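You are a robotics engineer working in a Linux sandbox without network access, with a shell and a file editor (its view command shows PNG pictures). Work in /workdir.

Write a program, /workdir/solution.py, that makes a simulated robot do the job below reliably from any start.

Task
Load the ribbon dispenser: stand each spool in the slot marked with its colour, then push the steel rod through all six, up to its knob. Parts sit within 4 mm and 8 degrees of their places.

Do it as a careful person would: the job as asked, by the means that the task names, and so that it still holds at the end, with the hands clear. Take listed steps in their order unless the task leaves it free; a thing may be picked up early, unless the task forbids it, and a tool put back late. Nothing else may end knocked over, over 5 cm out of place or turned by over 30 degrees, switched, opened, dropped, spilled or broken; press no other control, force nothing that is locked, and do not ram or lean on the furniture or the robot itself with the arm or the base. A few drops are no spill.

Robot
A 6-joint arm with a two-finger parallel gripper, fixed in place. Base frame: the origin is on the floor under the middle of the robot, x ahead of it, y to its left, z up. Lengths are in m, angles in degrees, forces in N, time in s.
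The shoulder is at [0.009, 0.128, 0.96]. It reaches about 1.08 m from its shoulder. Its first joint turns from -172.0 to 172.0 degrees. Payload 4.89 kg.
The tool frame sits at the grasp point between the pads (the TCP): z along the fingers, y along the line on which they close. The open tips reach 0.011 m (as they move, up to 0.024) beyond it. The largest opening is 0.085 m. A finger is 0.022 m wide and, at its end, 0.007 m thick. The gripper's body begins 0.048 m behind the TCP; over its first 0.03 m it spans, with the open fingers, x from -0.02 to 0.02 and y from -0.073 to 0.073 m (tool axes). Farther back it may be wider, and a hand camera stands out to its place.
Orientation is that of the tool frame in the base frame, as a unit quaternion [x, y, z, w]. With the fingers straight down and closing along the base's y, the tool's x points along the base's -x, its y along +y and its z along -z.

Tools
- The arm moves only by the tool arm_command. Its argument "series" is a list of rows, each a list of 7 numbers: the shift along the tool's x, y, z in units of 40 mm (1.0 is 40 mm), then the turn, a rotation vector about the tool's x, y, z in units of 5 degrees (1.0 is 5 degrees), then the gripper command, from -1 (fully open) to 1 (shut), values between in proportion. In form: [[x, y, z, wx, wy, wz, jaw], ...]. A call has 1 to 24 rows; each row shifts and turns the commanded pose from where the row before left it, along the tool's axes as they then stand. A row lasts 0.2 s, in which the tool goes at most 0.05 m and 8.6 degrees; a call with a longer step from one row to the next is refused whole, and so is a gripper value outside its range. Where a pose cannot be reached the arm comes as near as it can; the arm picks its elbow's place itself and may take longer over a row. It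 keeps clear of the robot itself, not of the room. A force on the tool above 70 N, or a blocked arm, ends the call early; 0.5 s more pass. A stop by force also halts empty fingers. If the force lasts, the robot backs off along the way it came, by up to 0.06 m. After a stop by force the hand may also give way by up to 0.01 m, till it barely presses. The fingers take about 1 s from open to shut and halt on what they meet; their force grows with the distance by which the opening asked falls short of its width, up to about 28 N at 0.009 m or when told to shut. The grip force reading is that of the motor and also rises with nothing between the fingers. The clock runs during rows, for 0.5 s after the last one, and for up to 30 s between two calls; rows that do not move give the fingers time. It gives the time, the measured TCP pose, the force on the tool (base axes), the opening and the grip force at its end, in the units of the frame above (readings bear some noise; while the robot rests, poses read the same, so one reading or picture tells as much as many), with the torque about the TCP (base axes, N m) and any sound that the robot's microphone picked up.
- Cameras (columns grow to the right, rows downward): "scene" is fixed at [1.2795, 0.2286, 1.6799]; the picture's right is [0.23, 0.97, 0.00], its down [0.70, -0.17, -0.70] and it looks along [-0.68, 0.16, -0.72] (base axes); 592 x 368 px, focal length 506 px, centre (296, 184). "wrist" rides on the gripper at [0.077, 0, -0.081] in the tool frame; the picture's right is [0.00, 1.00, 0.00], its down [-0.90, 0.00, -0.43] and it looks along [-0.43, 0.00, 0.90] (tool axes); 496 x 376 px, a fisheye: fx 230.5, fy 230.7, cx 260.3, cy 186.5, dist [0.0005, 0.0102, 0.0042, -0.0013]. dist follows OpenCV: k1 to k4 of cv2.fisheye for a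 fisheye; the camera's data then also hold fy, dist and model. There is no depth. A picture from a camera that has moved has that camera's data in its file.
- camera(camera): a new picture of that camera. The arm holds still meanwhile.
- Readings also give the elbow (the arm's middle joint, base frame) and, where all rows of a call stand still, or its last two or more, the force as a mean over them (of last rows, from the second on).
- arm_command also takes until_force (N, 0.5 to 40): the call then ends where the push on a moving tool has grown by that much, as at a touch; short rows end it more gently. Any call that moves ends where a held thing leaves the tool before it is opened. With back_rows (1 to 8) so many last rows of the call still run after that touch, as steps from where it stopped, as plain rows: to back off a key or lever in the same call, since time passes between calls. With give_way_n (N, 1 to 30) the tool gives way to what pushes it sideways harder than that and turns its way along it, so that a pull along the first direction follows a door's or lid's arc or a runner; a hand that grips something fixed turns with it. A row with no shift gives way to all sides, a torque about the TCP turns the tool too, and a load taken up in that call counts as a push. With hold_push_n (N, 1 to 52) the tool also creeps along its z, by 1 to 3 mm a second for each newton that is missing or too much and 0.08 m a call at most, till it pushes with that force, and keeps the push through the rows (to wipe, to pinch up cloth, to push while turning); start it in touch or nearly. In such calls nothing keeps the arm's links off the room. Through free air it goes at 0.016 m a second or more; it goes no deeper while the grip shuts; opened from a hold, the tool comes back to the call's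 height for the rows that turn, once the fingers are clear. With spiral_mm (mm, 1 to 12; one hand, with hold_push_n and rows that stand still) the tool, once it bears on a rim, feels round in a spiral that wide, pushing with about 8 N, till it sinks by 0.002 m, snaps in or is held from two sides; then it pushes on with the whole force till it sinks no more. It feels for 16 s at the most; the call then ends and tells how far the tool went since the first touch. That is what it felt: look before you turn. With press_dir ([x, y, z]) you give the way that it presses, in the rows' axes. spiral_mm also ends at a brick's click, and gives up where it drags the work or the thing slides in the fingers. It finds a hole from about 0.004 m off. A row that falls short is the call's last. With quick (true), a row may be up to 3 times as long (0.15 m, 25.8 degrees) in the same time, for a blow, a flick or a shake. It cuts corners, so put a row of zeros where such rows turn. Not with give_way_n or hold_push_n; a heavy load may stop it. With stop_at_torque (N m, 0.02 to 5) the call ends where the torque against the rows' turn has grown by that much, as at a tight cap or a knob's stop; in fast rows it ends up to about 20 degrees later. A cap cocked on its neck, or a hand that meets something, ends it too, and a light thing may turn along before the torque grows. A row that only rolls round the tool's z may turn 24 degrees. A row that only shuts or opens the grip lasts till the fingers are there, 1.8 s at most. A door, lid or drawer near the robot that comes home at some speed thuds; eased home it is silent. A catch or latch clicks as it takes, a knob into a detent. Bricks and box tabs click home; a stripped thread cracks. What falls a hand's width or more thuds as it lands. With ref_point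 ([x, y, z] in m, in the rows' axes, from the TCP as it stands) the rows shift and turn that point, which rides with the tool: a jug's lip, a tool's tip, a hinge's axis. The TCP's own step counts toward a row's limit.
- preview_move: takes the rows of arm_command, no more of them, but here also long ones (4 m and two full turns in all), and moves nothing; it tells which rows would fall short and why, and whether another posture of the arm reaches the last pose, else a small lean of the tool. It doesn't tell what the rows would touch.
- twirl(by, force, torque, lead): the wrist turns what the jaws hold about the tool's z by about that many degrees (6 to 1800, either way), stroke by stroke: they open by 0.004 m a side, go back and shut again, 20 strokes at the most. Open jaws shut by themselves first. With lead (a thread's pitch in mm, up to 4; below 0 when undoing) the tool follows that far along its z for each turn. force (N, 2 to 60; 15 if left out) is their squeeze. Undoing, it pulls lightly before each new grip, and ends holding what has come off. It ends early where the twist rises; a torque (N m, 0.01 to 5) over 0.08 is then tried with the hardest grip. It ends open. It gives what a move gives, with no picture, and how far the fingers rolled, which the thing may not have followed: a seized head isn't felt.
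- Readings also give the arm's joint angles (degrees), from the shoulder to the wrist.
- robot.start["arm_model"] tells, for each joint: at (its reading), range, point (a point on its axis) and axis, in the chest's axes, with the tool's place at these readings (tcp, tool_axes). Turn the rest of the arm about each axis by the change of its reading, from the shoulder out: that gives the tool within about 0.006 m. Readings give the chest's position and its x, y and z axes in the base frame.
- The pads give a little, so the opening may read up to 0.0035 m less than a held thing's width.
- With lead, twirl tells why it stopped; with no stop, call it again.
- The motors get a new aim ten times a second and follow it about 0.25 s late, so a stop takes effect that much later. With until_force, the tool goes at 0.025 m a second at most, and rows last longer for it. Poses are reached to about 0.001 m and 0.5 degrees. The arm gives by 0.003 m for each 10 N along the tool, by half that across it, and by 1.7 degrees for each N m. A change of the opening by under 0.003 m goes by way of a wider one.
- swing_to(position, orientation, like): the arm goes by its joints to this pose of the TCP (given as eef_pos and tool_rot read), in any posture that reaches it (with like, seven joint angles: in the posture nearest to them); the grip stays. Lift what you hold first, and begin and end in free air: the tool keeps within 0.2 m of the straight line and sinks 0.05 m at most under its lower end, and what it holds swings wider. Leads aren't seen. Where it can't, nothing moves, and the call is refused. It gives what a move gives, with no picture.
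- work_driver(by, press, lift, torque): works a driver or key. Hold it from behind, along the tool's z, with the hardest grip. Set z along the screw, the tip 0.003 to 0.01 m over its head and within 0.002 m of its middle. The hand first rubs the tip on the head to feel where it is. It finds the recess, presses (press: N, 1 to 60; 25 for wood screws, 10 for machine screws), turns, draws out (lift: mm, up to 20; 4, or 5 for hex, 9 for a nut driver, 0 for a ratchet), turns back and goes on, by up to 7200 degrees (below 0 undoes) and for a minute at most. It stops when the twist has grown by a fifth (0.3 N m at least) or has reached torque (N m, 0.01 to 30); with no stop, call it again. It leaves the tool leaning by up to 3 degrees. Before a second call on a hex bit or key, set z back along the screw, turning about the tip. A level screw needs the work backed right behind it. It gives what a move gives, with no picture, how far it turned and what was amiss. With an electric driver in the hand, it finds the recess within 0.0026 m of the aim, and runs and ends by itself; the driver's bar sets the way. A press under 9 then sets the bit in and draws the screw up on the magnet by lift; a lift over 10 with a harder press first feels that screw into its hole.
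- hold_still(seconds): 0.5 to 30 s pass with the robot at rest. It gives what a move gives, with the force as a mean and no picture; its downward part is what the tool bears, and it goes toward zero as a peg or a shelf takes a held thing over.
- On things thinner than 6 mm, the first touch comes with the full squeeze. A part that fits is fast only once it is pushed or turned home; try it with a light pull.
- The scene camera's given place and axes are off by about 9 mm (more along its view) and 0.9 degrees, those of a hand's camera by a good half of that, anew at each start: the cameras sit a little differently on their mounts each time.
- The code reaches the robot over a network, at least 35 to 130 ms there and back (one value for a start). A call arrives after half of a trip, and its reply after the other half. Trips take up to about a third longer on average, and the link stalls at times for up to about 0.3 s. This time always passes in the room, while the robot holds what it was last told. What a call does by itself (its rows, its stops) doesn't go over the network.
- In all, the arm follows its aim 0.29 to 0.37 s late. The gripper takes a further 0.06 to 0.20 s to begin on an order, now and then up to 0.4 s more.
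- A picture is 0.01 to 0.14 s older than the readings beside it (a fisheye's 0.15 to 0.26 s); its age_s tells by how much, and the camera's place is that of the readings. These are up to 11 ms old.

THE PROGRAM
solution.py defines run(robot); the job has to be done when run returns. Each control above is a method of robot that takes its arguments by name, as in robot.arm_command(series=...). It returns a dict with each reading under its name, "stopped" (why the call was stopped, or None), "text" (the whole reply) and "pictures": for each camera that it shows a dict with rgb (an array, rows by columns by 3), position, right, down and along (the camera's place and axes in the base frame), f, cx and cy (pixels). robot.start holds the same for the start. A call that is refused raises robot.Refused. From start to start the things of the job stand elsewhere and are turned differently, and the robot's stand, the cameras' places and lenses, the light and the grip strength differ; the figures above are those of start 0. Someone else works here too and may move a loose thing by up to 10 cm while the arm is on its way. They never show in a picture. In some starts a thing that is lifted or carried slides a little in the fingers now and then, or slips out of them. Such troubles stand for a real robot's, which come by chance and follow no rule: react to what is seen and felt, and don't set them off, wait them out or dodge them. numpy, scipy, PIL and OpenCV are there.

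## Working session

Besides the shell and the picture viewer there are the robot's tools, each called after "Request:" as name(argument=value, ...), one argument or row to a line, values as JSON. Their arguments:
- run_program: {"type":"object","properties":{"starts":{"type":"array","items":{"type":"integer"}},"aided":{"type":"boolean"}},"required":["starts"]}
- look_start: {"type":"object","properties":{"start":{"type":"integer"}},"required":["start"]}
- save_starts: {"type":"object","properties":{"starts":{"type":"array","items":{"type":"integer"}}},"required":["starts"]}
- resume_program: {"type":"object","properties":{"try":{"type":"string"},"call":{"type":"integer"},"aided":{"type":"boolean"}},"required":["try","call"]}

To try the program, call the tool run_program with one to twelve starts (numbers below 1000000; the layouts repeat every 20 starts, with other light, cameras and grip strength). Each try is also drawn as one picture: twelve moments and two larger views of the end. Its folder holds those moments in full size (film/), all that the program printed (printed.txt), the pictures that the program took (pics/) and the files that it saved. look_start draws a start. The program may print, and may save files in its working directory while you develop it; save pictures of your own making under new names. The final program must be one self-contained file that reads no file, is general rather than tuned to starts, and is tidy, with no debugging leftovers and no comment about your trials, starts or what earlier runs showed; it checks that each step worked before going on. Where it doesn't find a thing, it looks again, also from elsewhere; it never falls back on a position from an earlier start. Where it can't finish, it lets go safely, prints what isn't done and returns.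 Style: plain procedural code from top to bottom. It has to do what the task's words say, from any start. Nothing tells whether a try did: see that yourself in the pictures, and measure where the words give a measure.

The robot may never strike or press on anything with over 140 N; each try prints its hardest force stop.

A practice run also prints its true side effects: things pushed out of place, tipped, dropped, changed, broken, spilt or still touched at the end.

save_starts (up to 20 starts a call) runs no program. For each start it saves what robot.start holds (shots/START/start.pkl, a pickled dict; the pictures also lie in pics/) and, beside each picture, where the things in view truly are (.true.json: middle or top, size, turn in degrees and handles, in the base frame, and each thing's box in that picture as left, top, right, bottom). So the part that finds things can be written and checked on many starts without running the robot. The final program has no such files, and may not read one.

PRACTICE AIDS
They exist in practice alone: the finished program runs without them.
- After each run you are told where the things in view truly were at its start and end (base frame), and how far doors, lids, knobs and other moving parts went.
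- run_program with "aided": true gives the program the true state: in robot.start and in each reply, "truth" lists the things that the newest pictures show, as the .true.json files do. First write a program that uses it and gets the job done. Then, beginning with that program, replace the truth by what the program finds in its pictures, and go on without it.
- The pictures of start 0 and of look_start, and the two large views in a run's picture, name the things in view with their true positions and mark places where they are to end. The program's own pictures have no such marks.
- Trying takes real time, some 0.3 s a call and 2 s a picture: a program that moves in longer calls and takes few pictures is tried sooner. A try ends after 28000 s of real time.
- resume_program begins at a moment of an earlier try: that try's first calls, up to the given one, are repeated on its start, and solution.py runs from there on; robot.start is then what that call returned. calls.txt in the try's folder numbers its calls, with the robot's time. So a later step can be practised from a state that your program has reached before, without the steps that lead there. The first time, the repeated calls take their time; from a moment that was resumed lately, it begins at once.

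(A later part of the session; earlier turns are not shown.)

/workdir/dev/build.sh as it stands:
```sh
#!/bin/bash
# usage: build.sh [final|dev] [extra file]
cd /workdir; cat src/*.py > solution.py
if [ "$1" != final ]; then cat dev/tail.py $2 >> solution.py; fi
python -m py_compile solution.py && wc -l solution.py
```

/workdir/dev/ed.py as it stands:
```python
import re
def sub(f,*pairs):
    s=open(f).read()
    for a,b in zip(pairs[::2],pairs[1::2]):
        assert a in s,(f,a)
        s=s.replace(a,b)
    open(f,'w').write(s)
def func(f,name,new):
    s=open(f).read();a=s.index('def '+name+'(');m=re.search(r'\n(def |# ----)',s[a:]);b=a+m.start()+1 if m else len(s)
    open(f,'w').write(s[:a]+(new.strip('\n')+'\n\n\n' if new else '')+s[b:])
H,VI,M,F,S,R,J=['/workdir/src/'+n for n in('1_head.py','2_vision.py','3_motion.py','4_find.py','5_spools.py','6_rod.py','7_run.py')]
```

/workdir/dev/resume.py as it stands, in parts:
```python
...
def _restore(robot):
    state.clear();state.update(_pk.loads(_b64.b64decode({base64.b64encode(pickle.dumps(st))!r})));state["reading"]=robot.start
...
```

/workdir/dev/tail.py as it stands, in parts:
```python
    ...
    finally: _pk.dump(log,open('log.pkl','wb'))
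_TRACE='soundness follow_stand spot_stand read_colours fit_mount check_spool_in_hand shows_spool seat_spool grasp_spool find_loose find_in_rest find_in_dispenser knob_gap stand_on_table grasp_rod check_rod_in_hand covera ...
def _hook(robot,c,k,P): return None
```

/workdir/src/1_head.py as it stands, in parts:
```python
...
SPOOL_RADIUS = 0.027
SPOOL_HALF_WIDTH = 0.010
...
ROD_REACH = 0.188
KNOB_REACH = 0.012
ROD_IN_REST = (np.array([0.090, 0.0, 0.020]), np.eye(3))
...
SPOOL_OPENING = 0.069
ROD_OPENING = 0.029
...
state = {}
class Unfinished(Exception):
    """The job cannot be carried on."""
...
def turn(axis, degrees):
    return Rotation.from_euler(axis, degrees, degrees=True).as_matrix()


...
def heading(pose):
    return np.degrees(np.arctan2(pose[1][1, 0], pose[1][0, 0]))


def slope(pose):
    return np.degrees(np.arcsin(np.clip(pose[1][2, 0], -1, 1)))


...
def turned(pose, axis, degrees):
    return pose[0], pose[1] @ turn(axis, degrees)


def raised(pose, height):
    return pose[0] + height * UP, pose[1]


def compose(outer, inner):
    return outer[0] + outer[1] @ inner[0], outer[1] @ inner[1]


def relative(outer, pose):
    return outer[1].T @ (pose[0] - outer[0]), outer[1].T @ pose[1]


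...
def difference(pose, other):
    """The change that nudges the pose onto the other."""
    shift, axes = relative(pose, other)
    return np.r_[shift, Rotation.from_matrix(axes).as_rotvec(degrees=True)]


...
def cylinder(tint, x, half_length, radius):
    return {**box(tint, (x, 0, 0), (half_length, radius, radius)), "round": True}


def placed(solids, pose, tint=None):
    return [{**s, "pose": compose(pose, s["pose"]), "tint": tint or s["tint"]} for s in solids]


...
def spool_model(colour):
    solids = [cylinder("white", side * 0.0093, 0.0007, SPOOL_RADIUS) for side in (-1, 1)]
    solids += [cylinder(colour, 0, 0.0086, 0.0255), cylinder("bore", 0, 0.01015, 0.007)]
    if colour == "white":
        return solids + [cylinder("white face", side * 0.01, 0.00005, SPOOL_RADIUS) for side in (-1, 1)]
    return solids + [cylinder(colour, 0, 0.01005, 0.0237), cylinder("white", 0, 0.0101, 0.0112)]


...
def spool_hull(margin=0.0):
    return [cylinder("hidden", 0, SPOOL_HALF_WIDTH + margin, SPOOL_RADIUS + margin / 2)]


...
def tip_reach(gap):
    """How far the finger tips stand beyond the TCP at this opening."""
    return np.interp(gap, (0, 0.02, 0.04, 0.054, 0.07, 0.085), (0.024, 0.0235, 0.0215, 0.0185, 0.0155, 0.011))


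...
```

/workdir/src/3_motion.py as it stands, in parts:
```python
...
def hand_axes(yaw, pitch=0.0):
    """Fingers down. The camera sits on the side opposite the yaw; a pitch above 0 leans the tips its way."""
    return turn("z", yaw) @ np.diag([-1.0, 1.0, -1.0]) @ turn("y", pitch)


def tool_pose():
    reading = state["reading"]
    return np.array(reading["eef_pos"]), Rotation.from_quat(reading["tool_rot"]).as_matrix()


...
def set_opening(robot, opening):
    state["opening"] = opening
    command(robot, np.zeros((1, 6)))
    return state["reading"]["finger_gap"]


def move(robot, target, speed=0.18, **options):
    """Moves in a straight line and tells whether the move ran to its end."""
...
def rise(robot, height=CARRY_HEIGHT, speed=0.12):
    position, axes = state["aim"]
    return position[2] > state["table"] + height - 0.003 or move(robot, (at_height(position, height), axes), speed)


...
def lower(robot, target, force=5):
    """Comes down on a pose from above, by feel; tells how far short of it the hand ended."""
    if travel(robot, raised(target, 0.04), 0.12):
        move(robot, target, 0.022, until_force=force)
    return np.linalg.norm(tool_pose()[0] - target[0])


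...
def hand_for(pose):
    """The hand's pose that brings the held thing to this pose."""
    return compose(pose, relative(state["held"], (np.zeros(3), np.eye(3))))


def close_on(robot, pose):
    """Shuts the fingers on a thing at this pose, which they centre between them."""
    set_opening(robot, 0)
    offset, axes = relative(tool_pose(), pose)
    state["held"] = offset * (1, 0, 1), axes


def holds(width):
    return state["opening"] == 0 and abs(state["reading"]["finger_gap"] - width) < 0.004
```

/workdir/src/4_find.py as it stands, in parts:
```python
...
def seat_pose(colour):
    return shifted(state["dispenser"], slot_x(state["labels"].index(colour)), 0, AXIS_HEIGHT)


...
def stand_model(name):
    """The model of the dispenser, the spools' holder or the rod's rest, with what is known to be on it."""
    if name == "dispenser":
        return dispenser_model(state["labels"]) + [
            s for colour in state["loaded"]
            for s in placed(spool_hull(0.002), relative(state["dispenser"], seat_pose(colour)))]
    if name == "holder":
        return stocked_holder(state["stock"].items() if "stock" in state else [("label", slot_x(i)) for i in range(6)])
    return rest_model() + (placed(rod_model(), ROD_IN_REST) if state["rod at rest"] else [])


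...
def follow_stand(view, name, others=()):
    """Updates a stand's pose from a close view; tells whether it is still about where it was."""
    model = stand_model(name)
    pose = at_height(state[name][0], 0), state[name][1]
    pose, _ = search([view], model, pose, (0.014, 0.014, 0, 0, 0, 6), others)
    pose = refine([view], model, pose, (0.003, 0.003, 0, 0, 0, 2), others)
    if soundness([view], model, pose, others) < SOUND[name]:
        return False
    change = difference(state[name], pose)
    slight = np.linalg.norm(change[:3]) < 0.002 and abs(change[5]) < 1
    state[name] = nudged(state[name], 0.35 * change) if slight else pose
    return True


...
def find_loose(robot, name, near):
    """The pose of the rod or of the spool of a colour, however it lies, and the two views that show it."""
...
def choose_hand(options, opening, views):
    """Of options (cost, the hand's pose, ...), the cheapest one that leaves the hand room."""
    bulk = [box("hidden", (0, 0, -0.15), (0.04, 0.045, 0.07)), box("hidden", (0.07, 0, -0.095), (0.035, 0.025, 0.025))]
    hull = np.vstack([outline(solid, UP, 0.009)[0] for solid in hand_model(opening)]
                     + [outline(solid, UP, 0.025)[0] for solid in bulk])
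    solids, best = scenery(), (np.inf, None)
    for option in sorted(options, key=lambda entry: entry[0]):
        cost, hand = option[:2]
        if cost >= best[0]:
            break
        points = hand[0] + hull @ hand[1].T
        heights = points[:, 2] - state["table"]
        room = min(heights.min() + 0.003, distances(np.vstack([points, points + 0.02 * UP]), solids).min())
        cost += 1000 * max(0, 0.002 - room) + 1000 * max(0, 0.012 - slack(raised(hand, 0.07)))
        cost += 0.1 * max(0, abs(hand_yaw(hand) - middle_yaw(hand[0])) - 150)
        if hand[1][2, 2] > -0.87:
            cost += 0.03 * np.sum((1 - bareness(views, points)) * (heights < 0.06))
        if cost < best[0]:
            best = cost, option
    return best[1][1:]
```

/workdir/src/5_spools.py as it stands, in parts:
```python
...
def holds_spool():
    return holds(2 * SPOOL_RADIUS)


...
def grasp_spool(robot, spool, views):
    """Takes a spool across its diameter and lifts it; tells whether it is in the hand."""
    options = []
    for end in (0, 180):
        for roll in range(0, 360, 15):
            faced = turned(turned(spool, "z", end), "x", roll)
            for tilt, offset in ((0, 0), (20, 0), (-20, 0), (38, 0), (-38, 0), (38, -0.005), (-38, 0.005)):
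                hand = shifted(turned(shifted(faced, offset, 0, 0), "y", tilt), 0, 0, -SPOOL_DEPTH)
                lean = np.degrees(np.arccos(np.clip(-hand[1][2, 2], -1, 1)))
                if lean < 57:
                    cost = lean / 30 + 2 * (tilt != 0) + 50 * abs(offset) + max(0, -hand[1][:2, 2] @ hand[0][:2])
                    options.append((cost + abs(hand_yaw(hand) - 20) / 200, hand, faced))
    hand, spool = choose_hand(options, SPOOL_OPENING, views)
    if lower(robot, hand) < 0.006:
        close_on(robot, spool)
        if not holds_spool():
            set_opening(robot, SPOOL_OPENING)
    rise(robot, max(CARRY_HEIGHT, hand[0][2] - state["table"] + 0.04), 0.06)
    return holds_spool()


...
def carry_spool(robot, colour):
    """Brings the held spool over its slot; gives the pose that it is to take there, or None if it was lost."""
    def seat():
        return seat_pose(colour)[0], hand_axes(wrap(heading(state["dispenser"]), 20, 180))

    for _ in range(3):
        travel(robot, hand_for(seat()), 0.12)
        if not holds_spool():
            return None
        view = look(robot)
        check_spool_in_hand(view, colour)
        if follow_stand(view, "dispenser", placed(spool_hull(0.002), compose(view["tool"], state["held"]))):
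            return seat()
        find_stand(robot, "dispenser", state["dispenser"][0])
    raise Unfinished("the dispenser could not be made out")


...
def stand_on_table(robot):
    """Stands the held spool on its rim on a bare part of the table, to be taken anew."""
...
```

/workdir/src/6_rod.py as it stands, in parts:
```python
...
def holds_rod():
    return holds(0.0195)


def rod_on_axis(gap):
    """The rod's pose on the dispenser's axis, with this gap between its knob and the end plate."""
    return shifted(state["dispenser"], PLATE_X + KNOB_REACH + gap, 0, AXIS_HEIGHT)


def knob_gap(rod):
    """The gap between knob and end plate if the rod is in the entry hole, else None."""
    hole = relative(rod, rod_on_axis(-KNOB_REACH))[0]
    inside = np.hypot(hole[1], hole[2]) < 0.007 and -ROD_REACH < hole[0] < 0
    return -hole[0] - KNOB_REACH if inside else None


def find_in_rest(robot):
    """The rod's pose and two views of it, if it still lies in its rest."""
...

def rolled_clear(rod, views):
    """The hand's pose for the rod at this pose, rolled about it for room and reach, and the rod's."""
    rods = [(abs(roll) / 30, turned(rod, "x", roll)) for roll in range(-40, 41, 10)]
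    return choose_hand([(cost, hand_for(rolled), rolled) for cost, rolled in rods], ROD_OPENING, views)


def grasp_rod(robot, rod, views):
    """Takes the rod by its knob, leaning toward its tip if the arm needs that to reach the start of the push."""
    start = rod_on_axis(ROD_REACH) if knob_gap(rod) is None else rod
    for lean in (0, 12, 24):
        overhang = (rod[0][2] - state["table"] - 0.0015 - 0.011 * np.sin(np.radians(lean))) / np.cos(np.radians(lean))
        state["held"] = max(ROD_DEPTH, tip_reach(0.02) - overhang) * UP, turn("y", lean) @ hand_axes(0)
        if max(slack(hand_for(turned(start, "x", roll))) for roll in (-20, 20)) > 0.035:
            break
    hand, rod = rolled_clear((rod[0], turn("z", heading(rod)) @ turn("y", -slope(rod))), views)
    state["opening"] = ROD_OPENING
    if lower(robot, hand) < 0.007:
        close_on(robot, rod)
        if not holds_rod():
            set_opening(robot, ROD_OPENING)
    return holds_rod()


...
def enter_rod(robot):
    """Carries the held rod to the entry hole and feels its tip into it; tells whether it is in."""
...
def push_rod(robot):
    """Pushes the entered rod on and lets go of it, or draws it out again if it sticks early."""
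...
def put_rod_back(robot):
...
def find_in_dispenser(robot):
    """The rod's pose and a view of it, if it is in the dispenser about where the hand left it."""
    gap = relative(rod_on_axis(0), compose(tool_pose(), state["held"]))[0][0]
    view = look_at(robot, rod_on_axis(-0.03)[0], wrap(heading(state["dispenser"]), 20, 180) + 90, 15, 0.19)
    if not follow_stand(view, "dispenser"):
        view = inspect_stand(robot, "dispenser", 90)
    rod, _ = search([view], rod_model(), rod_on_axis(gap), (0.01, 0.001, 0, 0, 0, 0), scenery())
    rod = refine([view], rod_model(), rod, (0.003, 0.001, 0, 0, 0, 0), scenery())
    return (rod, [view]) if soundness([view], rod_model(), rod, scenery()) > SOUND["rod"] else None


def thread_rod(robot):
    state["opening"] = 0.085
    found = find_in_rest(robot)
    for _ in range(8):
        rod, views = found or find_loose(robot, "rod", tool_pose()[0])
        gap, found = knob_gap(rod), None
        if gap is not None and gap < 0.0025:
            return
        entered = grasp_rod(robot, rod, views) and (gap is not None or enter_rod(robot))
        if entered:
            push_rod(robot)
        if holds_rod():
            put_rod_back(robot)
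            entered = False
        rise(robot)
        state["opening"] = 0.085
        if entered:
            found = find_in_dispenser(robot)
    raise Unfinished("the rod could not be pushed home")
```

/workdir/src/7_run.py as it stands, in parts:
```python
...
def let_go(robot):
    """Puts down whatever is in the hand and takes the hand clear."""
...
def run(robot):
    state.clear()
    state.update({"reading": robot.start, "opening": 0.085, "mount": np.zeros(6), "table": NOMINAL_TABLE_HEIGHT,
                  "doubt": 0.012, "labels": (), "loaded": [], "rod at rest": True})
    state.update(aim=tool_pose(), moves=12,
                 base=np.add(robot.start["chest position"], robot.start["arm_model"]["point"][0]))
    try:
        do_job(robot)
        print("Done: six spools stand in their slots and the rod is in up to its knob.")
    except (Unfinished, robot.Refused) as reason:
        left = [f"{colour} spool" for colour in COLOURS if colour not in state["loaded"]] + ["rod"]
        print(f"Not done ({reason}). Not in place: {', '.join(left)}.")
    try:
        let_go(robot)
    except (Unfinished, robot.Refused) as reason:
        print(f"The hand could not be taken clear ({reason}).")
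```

```bash
cd /workdir && cat > /tmp/e.py <<'E'
exec(open('/workdir/dev/ed.py').read())
sub(H,'KNOB_REACH = 0.012','KNOB_REACH = 0.013')
sub(F,'for s in placed(spool_hull(0.002), relative(state["dispenser"], seat_pose(colour)))]','for s in placed(spool_model(colour), relative(state["dispenser"], seat_pose(colour)))]',
'''    """Of options (cost, the hand's pose, ...), the cheapest one that leaves the hand room."""''',
'''    """Of options (cost, the hand's pose, ...), the cheapest one that leaves the hand room and has not failed."""''',
'''        if hand[1][2, 2] > -0.87:
''','''        cost += sum(3 for failed in state["failed grips"]
                    if np.linalg.norm(difference(failed, hand) / np.repeat((0.02, 25), 3)) < 1)
        if hand[1][2, 2] > -0.87:
''')
func(H,'spool_hull','''def spool_hull():
    return [cylinder("hidden", 0, SPOOL_HALF_WIDTH + 0.002, SPOOL_RADIUS + 0.001)]''')
sub(S,'''        if follow_stand(view, "dispenser", placed(spool_hull(0.002), compose(view["tool"], state["held"]))):
''','''        spools = [compose(view["tool"], state["held"])] + [seat_pose(other) for other in state["loaded"]]
        if follow_stand(view, "dispenser", [solid for spool in spools for solid in placed(spool_hull(), spool)]):
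''','''    if lower(robot, hand) < 0.006:
        close_on(robot, spool)
        if not holds_spool():
            set_opening(robot, SPOOL_OPENING)
''','''    grip(robot, hand, spool, SPOOL_OPENING, 2 * SPOOL_RADIUS)
''')
func(M,'close_on','')
open(M,'a').write('''def grip(robot, hand, thing, opening, width):
    """Lowers the hand and shuts it on a thing, which the fingers centre; tells whether they hold it."""
    state["opening"] = opening
    if lower(robot, hand) < 0.006:
        set_opening(robot, 0)
        offset, axes = relative(tool_pose(), thing)
        state["held"] = offset * (1, 0, 1), axes
    if not holds(width):
        state["failed grips"].append(hand)
        set_opening(robot, opening)
    return holds(width)


''')
func(R,'rolled_clear','''def rolled_clear(rod, views, opening=ROD_OPENING):
    """The hand's pose for the rod at this pose, rolled about it for room and reach, and the rod's."""
    rod = rod[0], turn("z", heading(rod)) @ turn("y", -slope(rod))
    rods = [(abs(roll) / 30, turned(rod, "x", roll)) for roll in range(-40, 41, 10)]
    return choose_hand([(cost, hand_for(rolled), rolled) for cost, rolled in rods], opening, views)''')
sub(R,'''    hand, rod = rolled_clear((rod[0], turn("z", heading(rod)) @ turn("y", -slope(rod))), views)
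    state["opening"] = ROD_OPENING
    if lower(robot, hand) < 0.007:
        close_on(robot, rod)
        if not holds_rod():
            set_opening(robot, ROD_OPENING)
    return holds_rod()
''','''    return grip(robot, *rolled_clear(rod, views), ROD_OPENING, KNOB_WIDTH)


def rake_rod(robot, rod, views):
    """Draws a rod that lies too tight for a grip out along its axis, with the shut fingers behind its knob."""
    rise(robot)
    state.update(opening=0, held=(np.array([-0.028, 0, tip_reach(0) + 0.001]), hand_axes(0)))
    if lower(robot, rolled_clear(rod, views, 0)[0], 3) < 0.008:
        move(robot, raised(state["aim"], 0.001), 0.01)
        position, axes = state["aim"]
        move(robot, (position + 0.04 * turn("z", heading(rod))[:, 0], axes), 0.02, until_force=5)
''','holds(0.0195)','holds(KNOB_WIDTH)','rod_on_axis(-0.03)[0]','rod_on_axis(-0.008)[0]')
func(R,'thread_rod','''def thread_rod(robot):
    state["opening"] = 0.085
    found, misses = find_in_rest(robot), 0
    for _ in range(12):
        rod, views = found or find_loose(robot, "rod", tool_pose()[0])
        gap, entered = knob_gap(rod), False
        if gap is not None and gap < 0.002:
            return
        if gap is None and misses > 1:
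            rake_rod(robot, rod, views)
            misses = 1
        elif grasp_rod(robot, rod, views):
            entered, misses = gap is not None or enter_rod(robot), 0
        else:
            misses += 1
        if entered:
            push_rod(robot)
        if holds_rod():
            put_rod_back(robot)
            entered = False
        rise(robot)
        state["opening"] = 0.085
        found = find_in_dispenser(robot) if entered else None
    raise Unfinished("the rod could not be pushed home")''')
sub(H,'KNOB_REACH = 0.013\n','KNOB_REACH = 0.013\nKNOB_WIDTH = 0.0195\n')
sub(J,'"loaded": [], ','"loaded": [], "failed grips": [], ')
sub('/workdir/dev/tail.py',"close_on","grip"," best_fit "," best_fit rake_rod ")
E
python /tmp/e.py; tail -22 src/3_motion.py; dev/build.sh dev
```

```text
def hand_for(pose):
    """The hand's pose that brings the held thing to this pose."""
    return compose(pose, relative(state["held"], (np.zeros(3), np.eye(3))))


def holds(width):
    return state["opening"] == 0 and abs(state["reading"]["finger_gap"] - width) < 0.004


def grip(robot, hand, thing, opening, width):
    """Lowers the hand and shuts it on a thing, which the fingers centre; tells whether they hold it."""
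    state["opening"] = opening
    if lower(robot, hand) < 0.006:
        set_opening(robot, 0)
        offset, axes = relative(tool_pose(), thing)
        state["held"] = offset * (1, 0, 1), axes
    if not holds(width):
        state["failed grips"].append(hand)
        set_opening(robot, opening)
    return holds(width)


1229 solution.py
```

Request:
run_program(
  starts=[3,7,0,2,5,8],
  aided=true,
)

```text
start 3: the program ran to its end; ended at 315 s after 129 calls; force stops 0; side effects: none; picture: runs/014_start3/film.png
truly, at the start (base frame, m): ribbon dispenser middle [0.546, 0.608, 0.733], turned 7.0 degrees; red spool middle [0.687, 0.499, 0.736], turned -90.0 degrees; gold spool middle [0.739, 0.499, 0.736], turned -90.0 degrees; green spool middle [0.609, 0.498, 0.736], turned -90.0 degrees; pink spool middle [0.713, 0.499, 0.736], turned -90.0 degrees; blue spool middle [0.635, 0.499, 0.736], turned -90.0 degrees; white spool middle [0.661, 0.499, 0.736], turned -90.0 degrees; steel rod middle [0.442, 0.495, 0.725], turned -83.0 degrees; rod rest middle [0.441, 0.494, 0.716], turned 7.0 degrees; spool holder middle [0.674, 0.498, 0.714], turned 0.0 degrees; tally counter count key middle [0.444, 0.742, 0.755], slid to -0.0 (shut 0.0, open 0.005); tally counter clear key middle [0.41, 0.742, 0.755], slid to -0.0 (shut 0.0, open 0.005); tally counter middle [0.43, 0.73, 0.728], turned 180.0 degrees; kitchen scale tare button middle [0.69, 0.694, 0.724], slid to -0.0 (shut 0.0, open 0.002)
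truly, at the end (base frame, m): ribbon dispenser middle [0.546, 0.608, 0.733], turned 7.0 degrees; red spool middle [0.482, 0.601, 0.746], turned -83.0 degrees; gold spool middle [0.507, 0.604, 0.746], turned -83.0 degrees; green spool middle [0.532, 0.607, 0.746], turned -83.0 degrees; pink spool middle [0.558, 0.61, 0.746], turned -83.0 degrees; blue spool middle [0.584, 0.614, 0.746], turned -83.0 degrees; white spool middle [0.611, 0.616, 0.746], turned -83.0 degrees; steel rod middle [0.559, 0.61, 0.745], turned -81.0 degrees; kitchen scale tare button middle [0.69, 0.694, 0.724], slid to -0.0 (shut 0.0, open 0.002); spool holder middle [0.674, 0.499, 0.714], turned 1.0 degrees; kitchen scale middle [0.635, 0.78, 0.714], turned 0.0 degrees; tally counter count key middle [0.444, 0.742, 0.755], slid to -0.0 (shut 0.0, open 0.005); tally counter middle [0.43, 0.73, 0.728], turned 180.0 degrees; tally counter clear key middle [0.41, 0.742, 0.755], slid to -0.0 (shut 0.0, open 0.005); gold elastic cord middle [0.824, 0.752, 0.71]; rod rest middle [0.441, 0.494, 0.716], turned 7.0 degrees
truly, parts that move: tally counter count key slides from 0 (shut) to 5 (open) mm: -0 at the start, -0 to -0 on the way, -0 at the end; tally counter clear key slides from 0 (shut) to 5 (open) mm: -0 at the start, -0 to -0 on the way, -0 at the end; kitchen scale tare button slides from 0 (shut) to 2 (open) mm: -0 at the start, -0 to -0 on the way, -0 at the end
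Done: six spools stand in their slots and the rod is in up to its knob.

start 7: the program ran to its end; ended at 287 s after 119 calls; force stops 0; side effects: none; picture: runs/014_start7/film.png
truly, at the start (base frame, m): ribbon dispenser middle [0.293, 0.598, 0.733], turned -1.0 degrees; red spool middle [0.508, 0.544, 0.736], turned -77.0 degrees; gold spool middle [0.559, 0.556, 0.736], turned -77.0 degrees; green spool middle [0.432, 0.527, 0.736], turned -77.0 degrees; pink spool middle [0.533, 0.55, 0.736], turned -77.0 degrees; blue spool middle [0.457, 0.533, 0.736], turned -77.0 degrees; white spool middle [0.483, 0.538, 0.736], turned -77.0 degrees; steel rod middle [0.288, 0.527, 0.725], turned -89.0 degrees; spool holder middle [0.495, 0.54, 0.714], turned 13.0 degrees; rod rest middle [0.287, 0.526, 0.716], turned 1.0 degrees
truly, at the end (base frame, m): ribbon dispenser middle [0.29, 0.598, 0.733], turned -1.0 degrees; red spool middle [0.225, 0.599, 0.746], turned -91.0 degrees; gold spool middle [0.251, 0.599, 0.746], turned -91.0 degrees; green spool middle [0.276, 0.599, 0.746], turned -91.0 degrees; pink spool middle [0.303, 0.598, 0.746], turned -91.0 degrees; blue spool middle [0.329, 0.598, 0.746], turned -91.0 degrees; white spool middle [0.355, 0.597, 0.746], turned -91.0 degrees; steel rod middle [0.304, 0.598, 0.745], turned -91.0 degrees; tally counter count key middle [0.294, 0.742, 0.755], slid to -0.0 (shut 0.0, open 0.005); tally counter clear key middle [0.26, 0.742, 0.755], slid to -0.0 (shut 0.0, open 0.005); spool holder middle [0.495, 0.541, 0.714], turned 13.0 degrees; rod rest middle [0.287, 0.526, 0.716], turned 1.0 degrees; tally counter middle [0.28, 0.73, 0.728], turned 180.0 degrees; kitchen scale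 tare button middle [0.54, 0.694, 0.724], slid to -0.0 (shut 0.0, open 0.002); kitchen scale middle [0.485, 0.78, 0.714], turned 0.0 degrees; small dish middle [0.28, 0.86, 0.718], turned 180.0 degrees
truly, parts that move: tally counter clear key slides from 0 (shut) to 5 (open) mm: -0 at the start, -0 to -0 on the way, -0 at the end; tally counter count key slides from 0 (shut) to 5 (open) mm: -0 at the start, -0 to -0 on the way, -0 at the end; kitchen scale tare button slides from 0 (shut) to 2 (open) mm: -0 at the start, -0 to -0 on the way, -0 at the end
Done: six spools stand in their slots and the rod is in up to its knob.

start 0: the program ran to its end; ended at 329 s after 134 calls; force stops 0; side effects: none; picture: runs/014_start0/film.png
truly, at the start (base frame, m): ribbon dispenser middle [0.428, 0.533, 0.733], turned 165.0 degrees; red spool middle [0.726, 0.473, 0.736], turned -67.0 degrees; gold spool middle [0.774, 0.493, 0.736], turned -67.0 degrees; green spool middle [0.654, 0.442, 0.736], turned -67.0 degrees; pink spool middle [0.75, 0.483, 0.736], turned -67.0 degrees; blue spool middle [0.678, 0.452, 0.736], turned -67.0 degrees; white spool middle [0.702, 0.462, 0.736], turned -67.0 degrees; steel rod middle [0.464, 0.384, 0.725], turned -90.0 degrees; rod rest middle [0.463, 0.383, 0.716], turned 0.0 degrees
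truly, at the end (base frame, m): ribbon dispenser middle [0.41, 0.483, 0.733], turned 161.0 degrees; red spool middle [0.472, 0.463, 0.746], turned -109.0 degrees; gold spool middle [0.447, 0.472, 0.746], turned -108.0 degrees; green spool middle [0.421, 0.48, 0.746], turned -109.0 degrees; pink spool middle [0.397, 0.488, 0.746], turned -109.0 degrees; blue spool middle [0.372, 0.497, 0.746], turned -109.0 degrees; white spool middle [0.349, 0.504, 0.746], turned -109.0 degrees; steel rod middle [0.397, 0.488, 0.745], turned 73.0 degrees; tally counter clear key middle [0.41, 0.692, 0.755], slid to -0.0 (shut 0.0, open 0.005); tally counter count key middle [0.444, 0.692, 0.755], slid to -0.0 (shut 0.0, open 0.005); tally counter middle [0.43, 0.68, 0.728], turned 180.0 degrees; rod rest middle [0.463, 0.384, 0.716], turned 0.0 degrees; small dish middle [0.43, 0.81, 0.718], turned 180.0 degrees; kitchen scale middle [0.635, 0.73, 0.714], turned 0.0 degrees; kitchen scale tare button middle [0.69, 0.644, 0.724], slid to -0.0 (shut 0.0, open 0.002); marker cap middle [0.42, 0.91, 0.714], turned 150.0 degrees
truly, parts that move: tally counter clear key slides from 0 (shut) to 5 (open) mm: -0 at the start, -0 to -0 on the way, -0 at the end; tally counter count key slides from 0 (shut) to 5 (open) mm: -0 at the start, -0 to -0 on the way, -0 at the end; kitchen scale tare button slides from 0 (shut) to 2 (open) mm: -0 at the start, -0 to -0 on the way, -0 at the end
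Done: six spools stand in their slots and the rod is in up to its knob.

start 2: the program ran to its end; ended at 309 s after 132 calls; force stops 0; side effects: none; picture: runs/014_start2/film.png
truly, at the start (base frame, m): ribbon dispenser middle [0.423, 0.593, 0.733], turned 174.0 degrees; red spool middle [0.679, 0.593, 0.736], turned -73.0 degrees; gold spool middle [0.729, 0.608, 0.736], turned -73.0 degrees; green spool middle [0.604, 0.569, 0.736], turned -73.0 degrees; pink spool middle [0.704, 0.6, 0.736], turned -73.0 degrees; blue spool middle [0.629, 0.577, 0.736], turned -73.0 degrees; white spool middle [0.654, 0.585, 0.736], turned -73.0 degrees; steel rod middle [0.463, 0.478, 0.725], turned -77.0 degrees
truly, at the end (base frame, m): ribbon dispenser middle [0.426, 0.593, 0.733], turned 174.0 degrees; red spool middle [0.49, 0.587, 0.746], turned -96.0 degrees; gold spool middle [0.464, 0.588, 0.746], turned -96.0 degrees; green spool middle [0.439, 0.592, 0.746], turned -97.0 degrees; pink spool middle [0.413, 0.595, 0.746], turned -97.0 degrees; blue spool middle [0.387, 0.597, 0.746], turned 83.0 degrees; white spool middle [0.362, 0.601, 0.746], turned -97.0 degrees; steel rod middle [0.412, 0.595, 0.745], turned 87.0 degrees; tally counter clear key middle [0.36, 0.742, 0.755], slid to -0.0 (shut 0.0, open 0.005); tally counter count key middle [0.394, 0.742, 0.755], slid to -0.0 (shut 0.0, open 0.005); tally counter middle [0.38, 0.73, 0.728], turned 180.0 degrees; rod rest middle [0.462, 0.477, 0.716], turned 13.0 degrees; small dish middle [0.38, 0.86, 0.718], turned 180.0 degrees; kitchen scale middle [0.585, 0.78, 0.714], turned 0.0 degrees; kitchen scale tare button middle [0.64, 0.694, 0.724], slid to -0.0 (shut 0.0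, open 0.002); spool holder middle [0.667, 0.588, 0.714], turned 17.0 degrees
truly, parts that move: kitchen scale tare button slides from 0 (shut) to 2 (open) mm: -0 at the start, -0 to -0 on the way, -0 at the end; tally counter count key slides from 0 (shut) to 5 (open) mm: -0 at the start, -0 to -0 on the way, -0 at the end; tally counter clear key slides from 0 (shut) to 5 (open) mm: -0 at the start, -0 to -0 on the way, -0 at the end
Done: six spools stand in their slots and the rod is in up to its knob.

start 5: the program ran to its end; ended at 282 s after 122 calls; force stops 0; side effects: none; picture: runs/014_start5/film.png
truly, at the start (base frame, m): ribbon dispenser middle [0.305, 0.661, 0.733], turned 177.0 degrees; red spool middle [0.471, 0.531, 0.736], turned -95.0 degrees; gold spool middle [0.523, 0.527, 0.736], turned -95.0 degrees; green spool middle [0.394, 0.537, 0.736], turned -95.0 degrees; pink spool middle [0.497, 0.529, 0.736], turned -95.0 degrees; blue spool middle [0.42, 0.535, 0.736], turned -95.0 degrees; white spool middle [0.446, 0.533, 0.736], turned -95.0 degrees; steel rod middle [0.254, 0.58, 0.725], turned -95.0 degrees; rod rest middle [0.253, 0.579, 0.716], turned -5.0 degrees; spool holder middle [0.458, 0.531, 0.714], turned -5.0 degrees
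truly, at the end (base frame, m): ribbon dispenser middle [0.307, 0.661, 0.733], turned 176.0 degrees; red spool middle [0.371, 0.657, 0.746], turned -94.0 degrees; gold spool middle [0.346, 0.659, 0.746], turned -93.0 degrees; green spool middle [0.319, 0.661, 0.746], turned -94.0 degrees; pink spool middle [0.293, 0.662, 0.746], turned -93.0 degrees; blue spool middle [0.268, 0.664, 0.746], turned -94.0 degrees; white spool middle [0.242, 0.665, 0.746], turned -94.0 degrees; steel rod middle [0.293, 0.662, 0.744], turned 89.0 degrees; tally counter clear key middle [0.21, 0.792, 0.755], slid to -0.0 (shut 0.0, open 0.005); tally counter count key middle [0.244, 0.792, 0.755], slid to -0.0 (shut 0.0, open 0.005); tally counter middle [0.23, 0.78, 0.728], turned 180.0 degrees; rod rest middle [0.253, 0.579, 0.716], turned -5.0 degrees; small dish middle [0.23, 0.91, 0.718], turned 180.0 degrees; kitchen scale middle [0.435, 0.83, 0.714], turned 0.0 degrees; kitchen scale tare button middle [0.49, 0.744, 0.724], slid to -0.0 (shut 0.0, open 0.002); spool holder middle [0.459, 0.532, 0.714], turned -5.0 degrees
truly, parts that move: tally counter count key slides from 0 (shut) to 5 (open) mm: -0 at the start, -0 to -0 on the way, -0 at the end; tally counter clear key slides from 0 (shut) to 5 (open) mm: -0 at the start, -0 to -0 on the way, -0 at the end; kitchen scale tare button slides from 0 (shut) to 2 (open) mm: -0 at the start, -0 to -0 on the way, -0 at the end
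Done: six spools stand in their slots and the rod is in up to its knob.

start 8: the program ran to its end; ended at 293 s after 121 calls; force stops 0; side effects: none; picture: runs/014_start8/film.png
truly, at the start (base frame, m): ribbon dispenser middle [0.294, 0.516, 0.733], turned 11.0 degrees; red spool middle [0.536, 0.505, 0.736], turned -96.0 degrees; gold spool middle [0.588, 0.5, 0.736], turned -96.0 degrees; green spool middle [0.458, 0.513, 0.736], turned -96.0 degrees; pink spool middle [0.562, 0.502, 0.736], turned -96.0 degrees; blue spool middle [0.484, 0.511, 0.736], turned -96.0 degrees; white spool middle [0.51, 0.508, 0.736], turned -96.0 degrees; steel rod middle [0.276, 0.414, 0.725], turned -94.0 degrees; rod rest middle [0.275, 0.413, 0.716], turned -4.0 degrees; spool holder middle [0.523, 0.506, 0.714], turned -6.0 degrees; tally counter count key middle [0.294, 0.692, 0.755], slid to -0.0 (shut 0.0, open 0.005); tally counter clear key middle [0.26, 0.692, 0.755], slid to -0.0 (shut 0.0, open 0.005); tally counter middle [0.28, 0.68, 0.728], turned 180.0 degrees
truly, at the end (base frame, m): ribbon dispenser middle [0.292, 0.516, 0.733], turned 11.0 degrees; red spool middle [0.229, 0.504, 0.746], turned -79.0 degrees; gold spool middle [0.253, 0.509, 0.746], turned -79.0 degrees; green spool middle [0.279, 0.514, 0.746], turned -79.0 degrees; pink spool middle [0.304, 0.519, 0.746], turned -79.0 degrees; blue spool middle [0.33, 0.524, 0.746], turned -80.0 degrees; white spool middle [0.357, 0.529, 0.746], turned -79.0 degrees; steel rod middle [0.305, 0.518, 0.745], turned -78.0 degrees; tally counter count key middle [0.294, 0.692, 0.755], slid to -0.0 (shut 0.0, open 0.005); tally counter clear key middle [0.26, 0.692,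 0.755], slid to -0.0 (shut 0.0, open 0.005); tally counter middle [0.28, 0.68, 0.728], turned 180.0 degrees; spool holder middle [0.523, 0.506, 0.714], turned -6.0 degrees; kitchen scale tare button middle [0.54, 0.644, 0.724], slid to -0.0 (shut 0.0, open 0.002); rod rest middle [0.275, 0.413, 0.716], turned -4.0 degrees; kitchen scale middle [0.485, 0.73, 0.714], turned 0.0 degrees; small dish middle [0.28, 0.81, 0.718], turned 180.0 degrees
truly, parts that move: tally counter count key slides from 0 (shut) to 5 (open) mm: -0 at the start, -0 to -0 on the way, -0 at the end; tally counter clear key slides from 0 (shut) to 5 (open) mm: -0 at the start, -0 to -0 on the way, -0 at the end; kitchen scale tare button slides from 0 (shut) to 2 (open) mm: -0 at the start, -0 to -0 on the way, -0 at the end
Done: six spools stand in their slots and the rod is in up to its knob.
```

```bash
cd /workdir; ls runs | tail -8; cat dev/resume.py; cat > dev/events.sh <<'E'
#!/bin/bash
# events.sh run_prefix : unusual events only
cd /workdir
for d in runs/$1*; do echo "== $d"; grep -n 'STOP\|-> False\|find_loose(\|stand_on_table(\|put_rod_back(\|rake_rod(\|Traceback\|Error\|sound:\|heard\|thud\|knob_gap() \[thread_rod.*-> [-0-9]' $d/out.txt | grep -v 'soundness' | sed 's/STOP stopped in/STOP/; s/: the force on the tool changed.*//; s/  */ /g; s/move<//' | cut -c1-150 | head -${2:-14}; done
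E
chmod +x dev/events.sh; dev/events.sh 014
```

```text
013_start6
013_start7
014_start0
014_start2
014_start3
014_start5
014_start7
014_start8
# usage: resume.py run_dir pic_index out_file -> writes state restore code; prints the arm call to resume from
import sys,pickle,base64,re
d,i,o=sys.argv[1],int(sys.argv[2]),sys.argv[3]
L=pickle.load(open(d+'/log.pkl','rb'));st=L[i][3]
cams=[l for l in open(d+'/calls.txt') if 'camera' in l]
print('resume at call',int(re.match(r'\s*(\d+)',cams[i]).group(1))-1, L[i][2])
open(o,'w').write(f'''
import base64 as _b64
def _restore(robot):
    state.clear();state.update(_pk.loads(_b64.b64decode({base64.b64encode(pickle.dumps(st))!r})));state["reading"]=robot.start
''')
== runs/014_start0
327: knob_gap() [thread_rod<do_job] -> 0.001 0.0s 
== runs/014_start2
292:t272.6 push_rod<thread_rod n19 [322.5 604.4 758.5] err[-2.3 -0.3 -0.7] F[-1.0, -0.2, -0.6] gap19.8 STOP row 18
310: knob_gap() [thread_rod<do_job] -> 0.002 0.0s 
319:t295.4 push_rod<thread_rod n4 [323.2 605.6 762. ] err[-2. 0.7 0.5] F[-5.95, 0.52, 0.4] gap19.6 STOP row 4
332: knob_gap() [thread_rod<do_job] -> 0.000 0.0s 
== runs/014_start3
299: knob_gap() [thread_rod<do_job] -> 0.015 0.0s 
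320: knob_gap() [thread_rod<do_job] -> 0.001 0.0s 
== runs/014_start5
292:t267.9 push_rod<thread_rod n19 [203.5 667.7 760. ] err[-1. 0.4 -0.2] F[-6.38, 0.06, 0.56] gap19.5 STOP row 19
311: knob_gap() [thread_rod<do_job] -> 0.002 0.0s 
== runs/014_start7
306: knob_gap() [thread_rod<do_job] -> 0.001 0.0s 
== runs/014_start8
309: knob_gap() [thread_rod<do_job] -> -0.001 0.0s 
```

```bash
cd /workdir; grep -n 'PIC' runs/013_start7/out.txt | sed -n '28,36p'; grep -n 'held thing left' runs/013_start7/out.txt | cut -c1-60
```

```text
258:PIC 27 look<look_at<inspect_stand
262:PIC 28 look<look_at<find_in_rest
277:PIC 29 look<look_at<overviews
310:PIC 30 look<look_at<find_loose
312:PIC 31 look<look_at<find_loose
326:PIC 32 look<look_at<overviews
358:PIC 33 look<look_at<find_loose
360:PIC 34 look<look_at<find_loose
374:PIC 35 look<look_at<overviews
273:t244.9 move<rise<enter_rod n12 [376.7 522.9 811.3] err[-
```

```bash
cd /workdir && python dev/resume.py runs/013_start7 29 /tmp/x.py && cat >> /tmp/x.py <<'E'
def _run(robot):
    global find_in_rest
    _restore(robot); state["failed grips"]=[]
    find_in_rest=lambda robot: None
    thread_rod(robot); let_go(robot); print('ok')
E
dev/build.sh dev /tmp/x.py
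```

```text
resume at call 106 look<look_at<overviews
1238 solution.py
```

Request:
resume_program(
  try="013_start7",
  call=106,
  aided=true,
)

```text
start 7: the program ran to its end; ended at 447 s after 56 calls; force stops 0; side effects: none; picture: runs/015_start7/film.png
truly, at the start (base frame, m): ribbon dispenser middle [0.293, 0.598, 0.733], turned -1.0 degrees; red spool middle [0.508, 0.544, 0.736], turned -77.0 degrees; gold spool middle [0.559, 0.556, 0.736], turned -77.0 degrees; green spool middle [0.432, 0.527, 0.736], turned -77.0 degrees; pink spool middle [0.533, 0.55, 0.736], turned -77.0 degrees; blue spool middle [0.457, 0.533, 0.736], turned -77.0 degrees; white spool middle [0.483, 0.538, 0.736], turned -77.0 degrees; steel rod middle [0.288, 0.527, 0.725], turned -89.0 degrees; spool holder middle [0.495, 0.54, 0.714], turned 13.0 degrees; rod rest middle [0.287, 0.526, 0.716], turned 1.0 degrees
truly, at the end (base frame, m): ribbon dispenser middle [0.291, 0.599, 0.733], turned -1.0 degrees; red spool middle [0.225, 0.6, 0.746], turned -91.0 degrees; gold spool middle [0.252, 0.6, 0.746], turned -90.0 degrees; green spool middle [0.277, 0.599, 0.746], turned -91.0 degrees; pink spool middle [0.303, 0.599, 0.746], turned -91.0 degrees; blue spool middle [0.329, 0.599, 0.746], turned -91.0 degrees; white spool middle [0.356, 0.598, 0.746], turned -91.0 degrees; steel rod middle [0.304, 0.599, 0.745], turned 89.0 degrees; tally counter count key middle [0.294, 0.742, 0.755], slid to -0.0 (shut 0.0, open 0.005); tally counter clear key middle [0.26, 0.742, 0.755], slid to -0.0 (shut 0.0, open 0.005); rod rest middle [0.287, 0.526, 0.716], turned 1.0 degrees; tally counter middle [0.28, 0.73, 0.728], turned 180.0 degrees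; spool holder middle [0.51, 0.54, 0.714], turned 12.0 degrees; kitchen scale tare button middle [0.54, 0.694, 0.724], slid to -0.0 (shut 0.0, open 0.002); kitchen scale middle [0.485, 0.78, 0.714], turned 0.0 degrees; small dish middle [0.28, 0.86, 0.718], turned 180.0 degrees
truly, parts that move: tally counter clear key slides from 0 (shut) to 5 (open) mm: -0 at the start, -0 to -0 on the way, -0 at the end; tally counter count key slides from 0 (shut) to 5 (open) mm: -0 at the start, -0 to -0 on the way, -0 at the end; kitchen scale tare button slides from 0 (shut) to 2 (open) mm: -0 at the start, -0 to -0 on the way, -0 at the end
ok
```

```bash
cd /workdir && dev/events.sh 015 30; dev/build.sh dev
```

```text
== runs/015_start7
51: find_loose(rod) [thread_rod<_run] -> (<[380. 553. 718.2] -1.3 3.0>, ({}, {})) 16.1s 
56:t282.3 lower<grip n23 [379.4 555.6 787.7] err[ 0. 0.1 55.7] F[-0.3, -1.1, -0.3] gap29.0 STOP row 10
58: grip() [grasp_rod<thread_rod<_run] -> False 0.0s <[ 0. 0. 14.] 180.0 0.0>
59: grasp_rod() [thread_rod<_run] -> False 0.1s 
101: find_loose(rod) [thread_rod<_run] -> (<[380.1 552.9 715.1] -1.5 2.3>, ({}, {})) 18.0s 
106:t320.8 lower<grip n23 [378.6 547.1 777.6] err[-0.8 -0.5 48. ] F[0.6, 0.4, 1.6] gap29.3 STOP row 12
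108: grip() [grasp_rod<thread_rod<_run] -> False 0.0s <[ 0. 0. 15.5] 180.0 0.0>
109: grasp_rod() [thread_rod<_run] -> False 0.0s 
151: find_loose(rod) [thread_rod<_run] -> (<[380.8 552.1 713.7] -1.6 2.1>, ({}, {})) 18.1s 
155:t361.1 lower<rake_rod n22 [351.7 545.7 741.5] err[-0.1 1.4 5.3] F[-0.5, 0.8, 0.4] gap0.1 STOP row 21
158: rake_rod() [thread_rod<_run] -> None 0.1s 
202: find_loose(rod) [thread_rod<_run] -> (<[416.3 550.6 713.5] -1.6 2.5>, ({}, {})) 12.9s 
207:t401.6 lower<grip n23 [414.9 548.3 731.9] err[-0.6 0.6 1.6] F[-0.49, 0.13, 1.23] gap29.3 STOP row 23
244: knob_gap() [thread_rod<_run] -> 0.001 0.0s 
1229 solution.py
```

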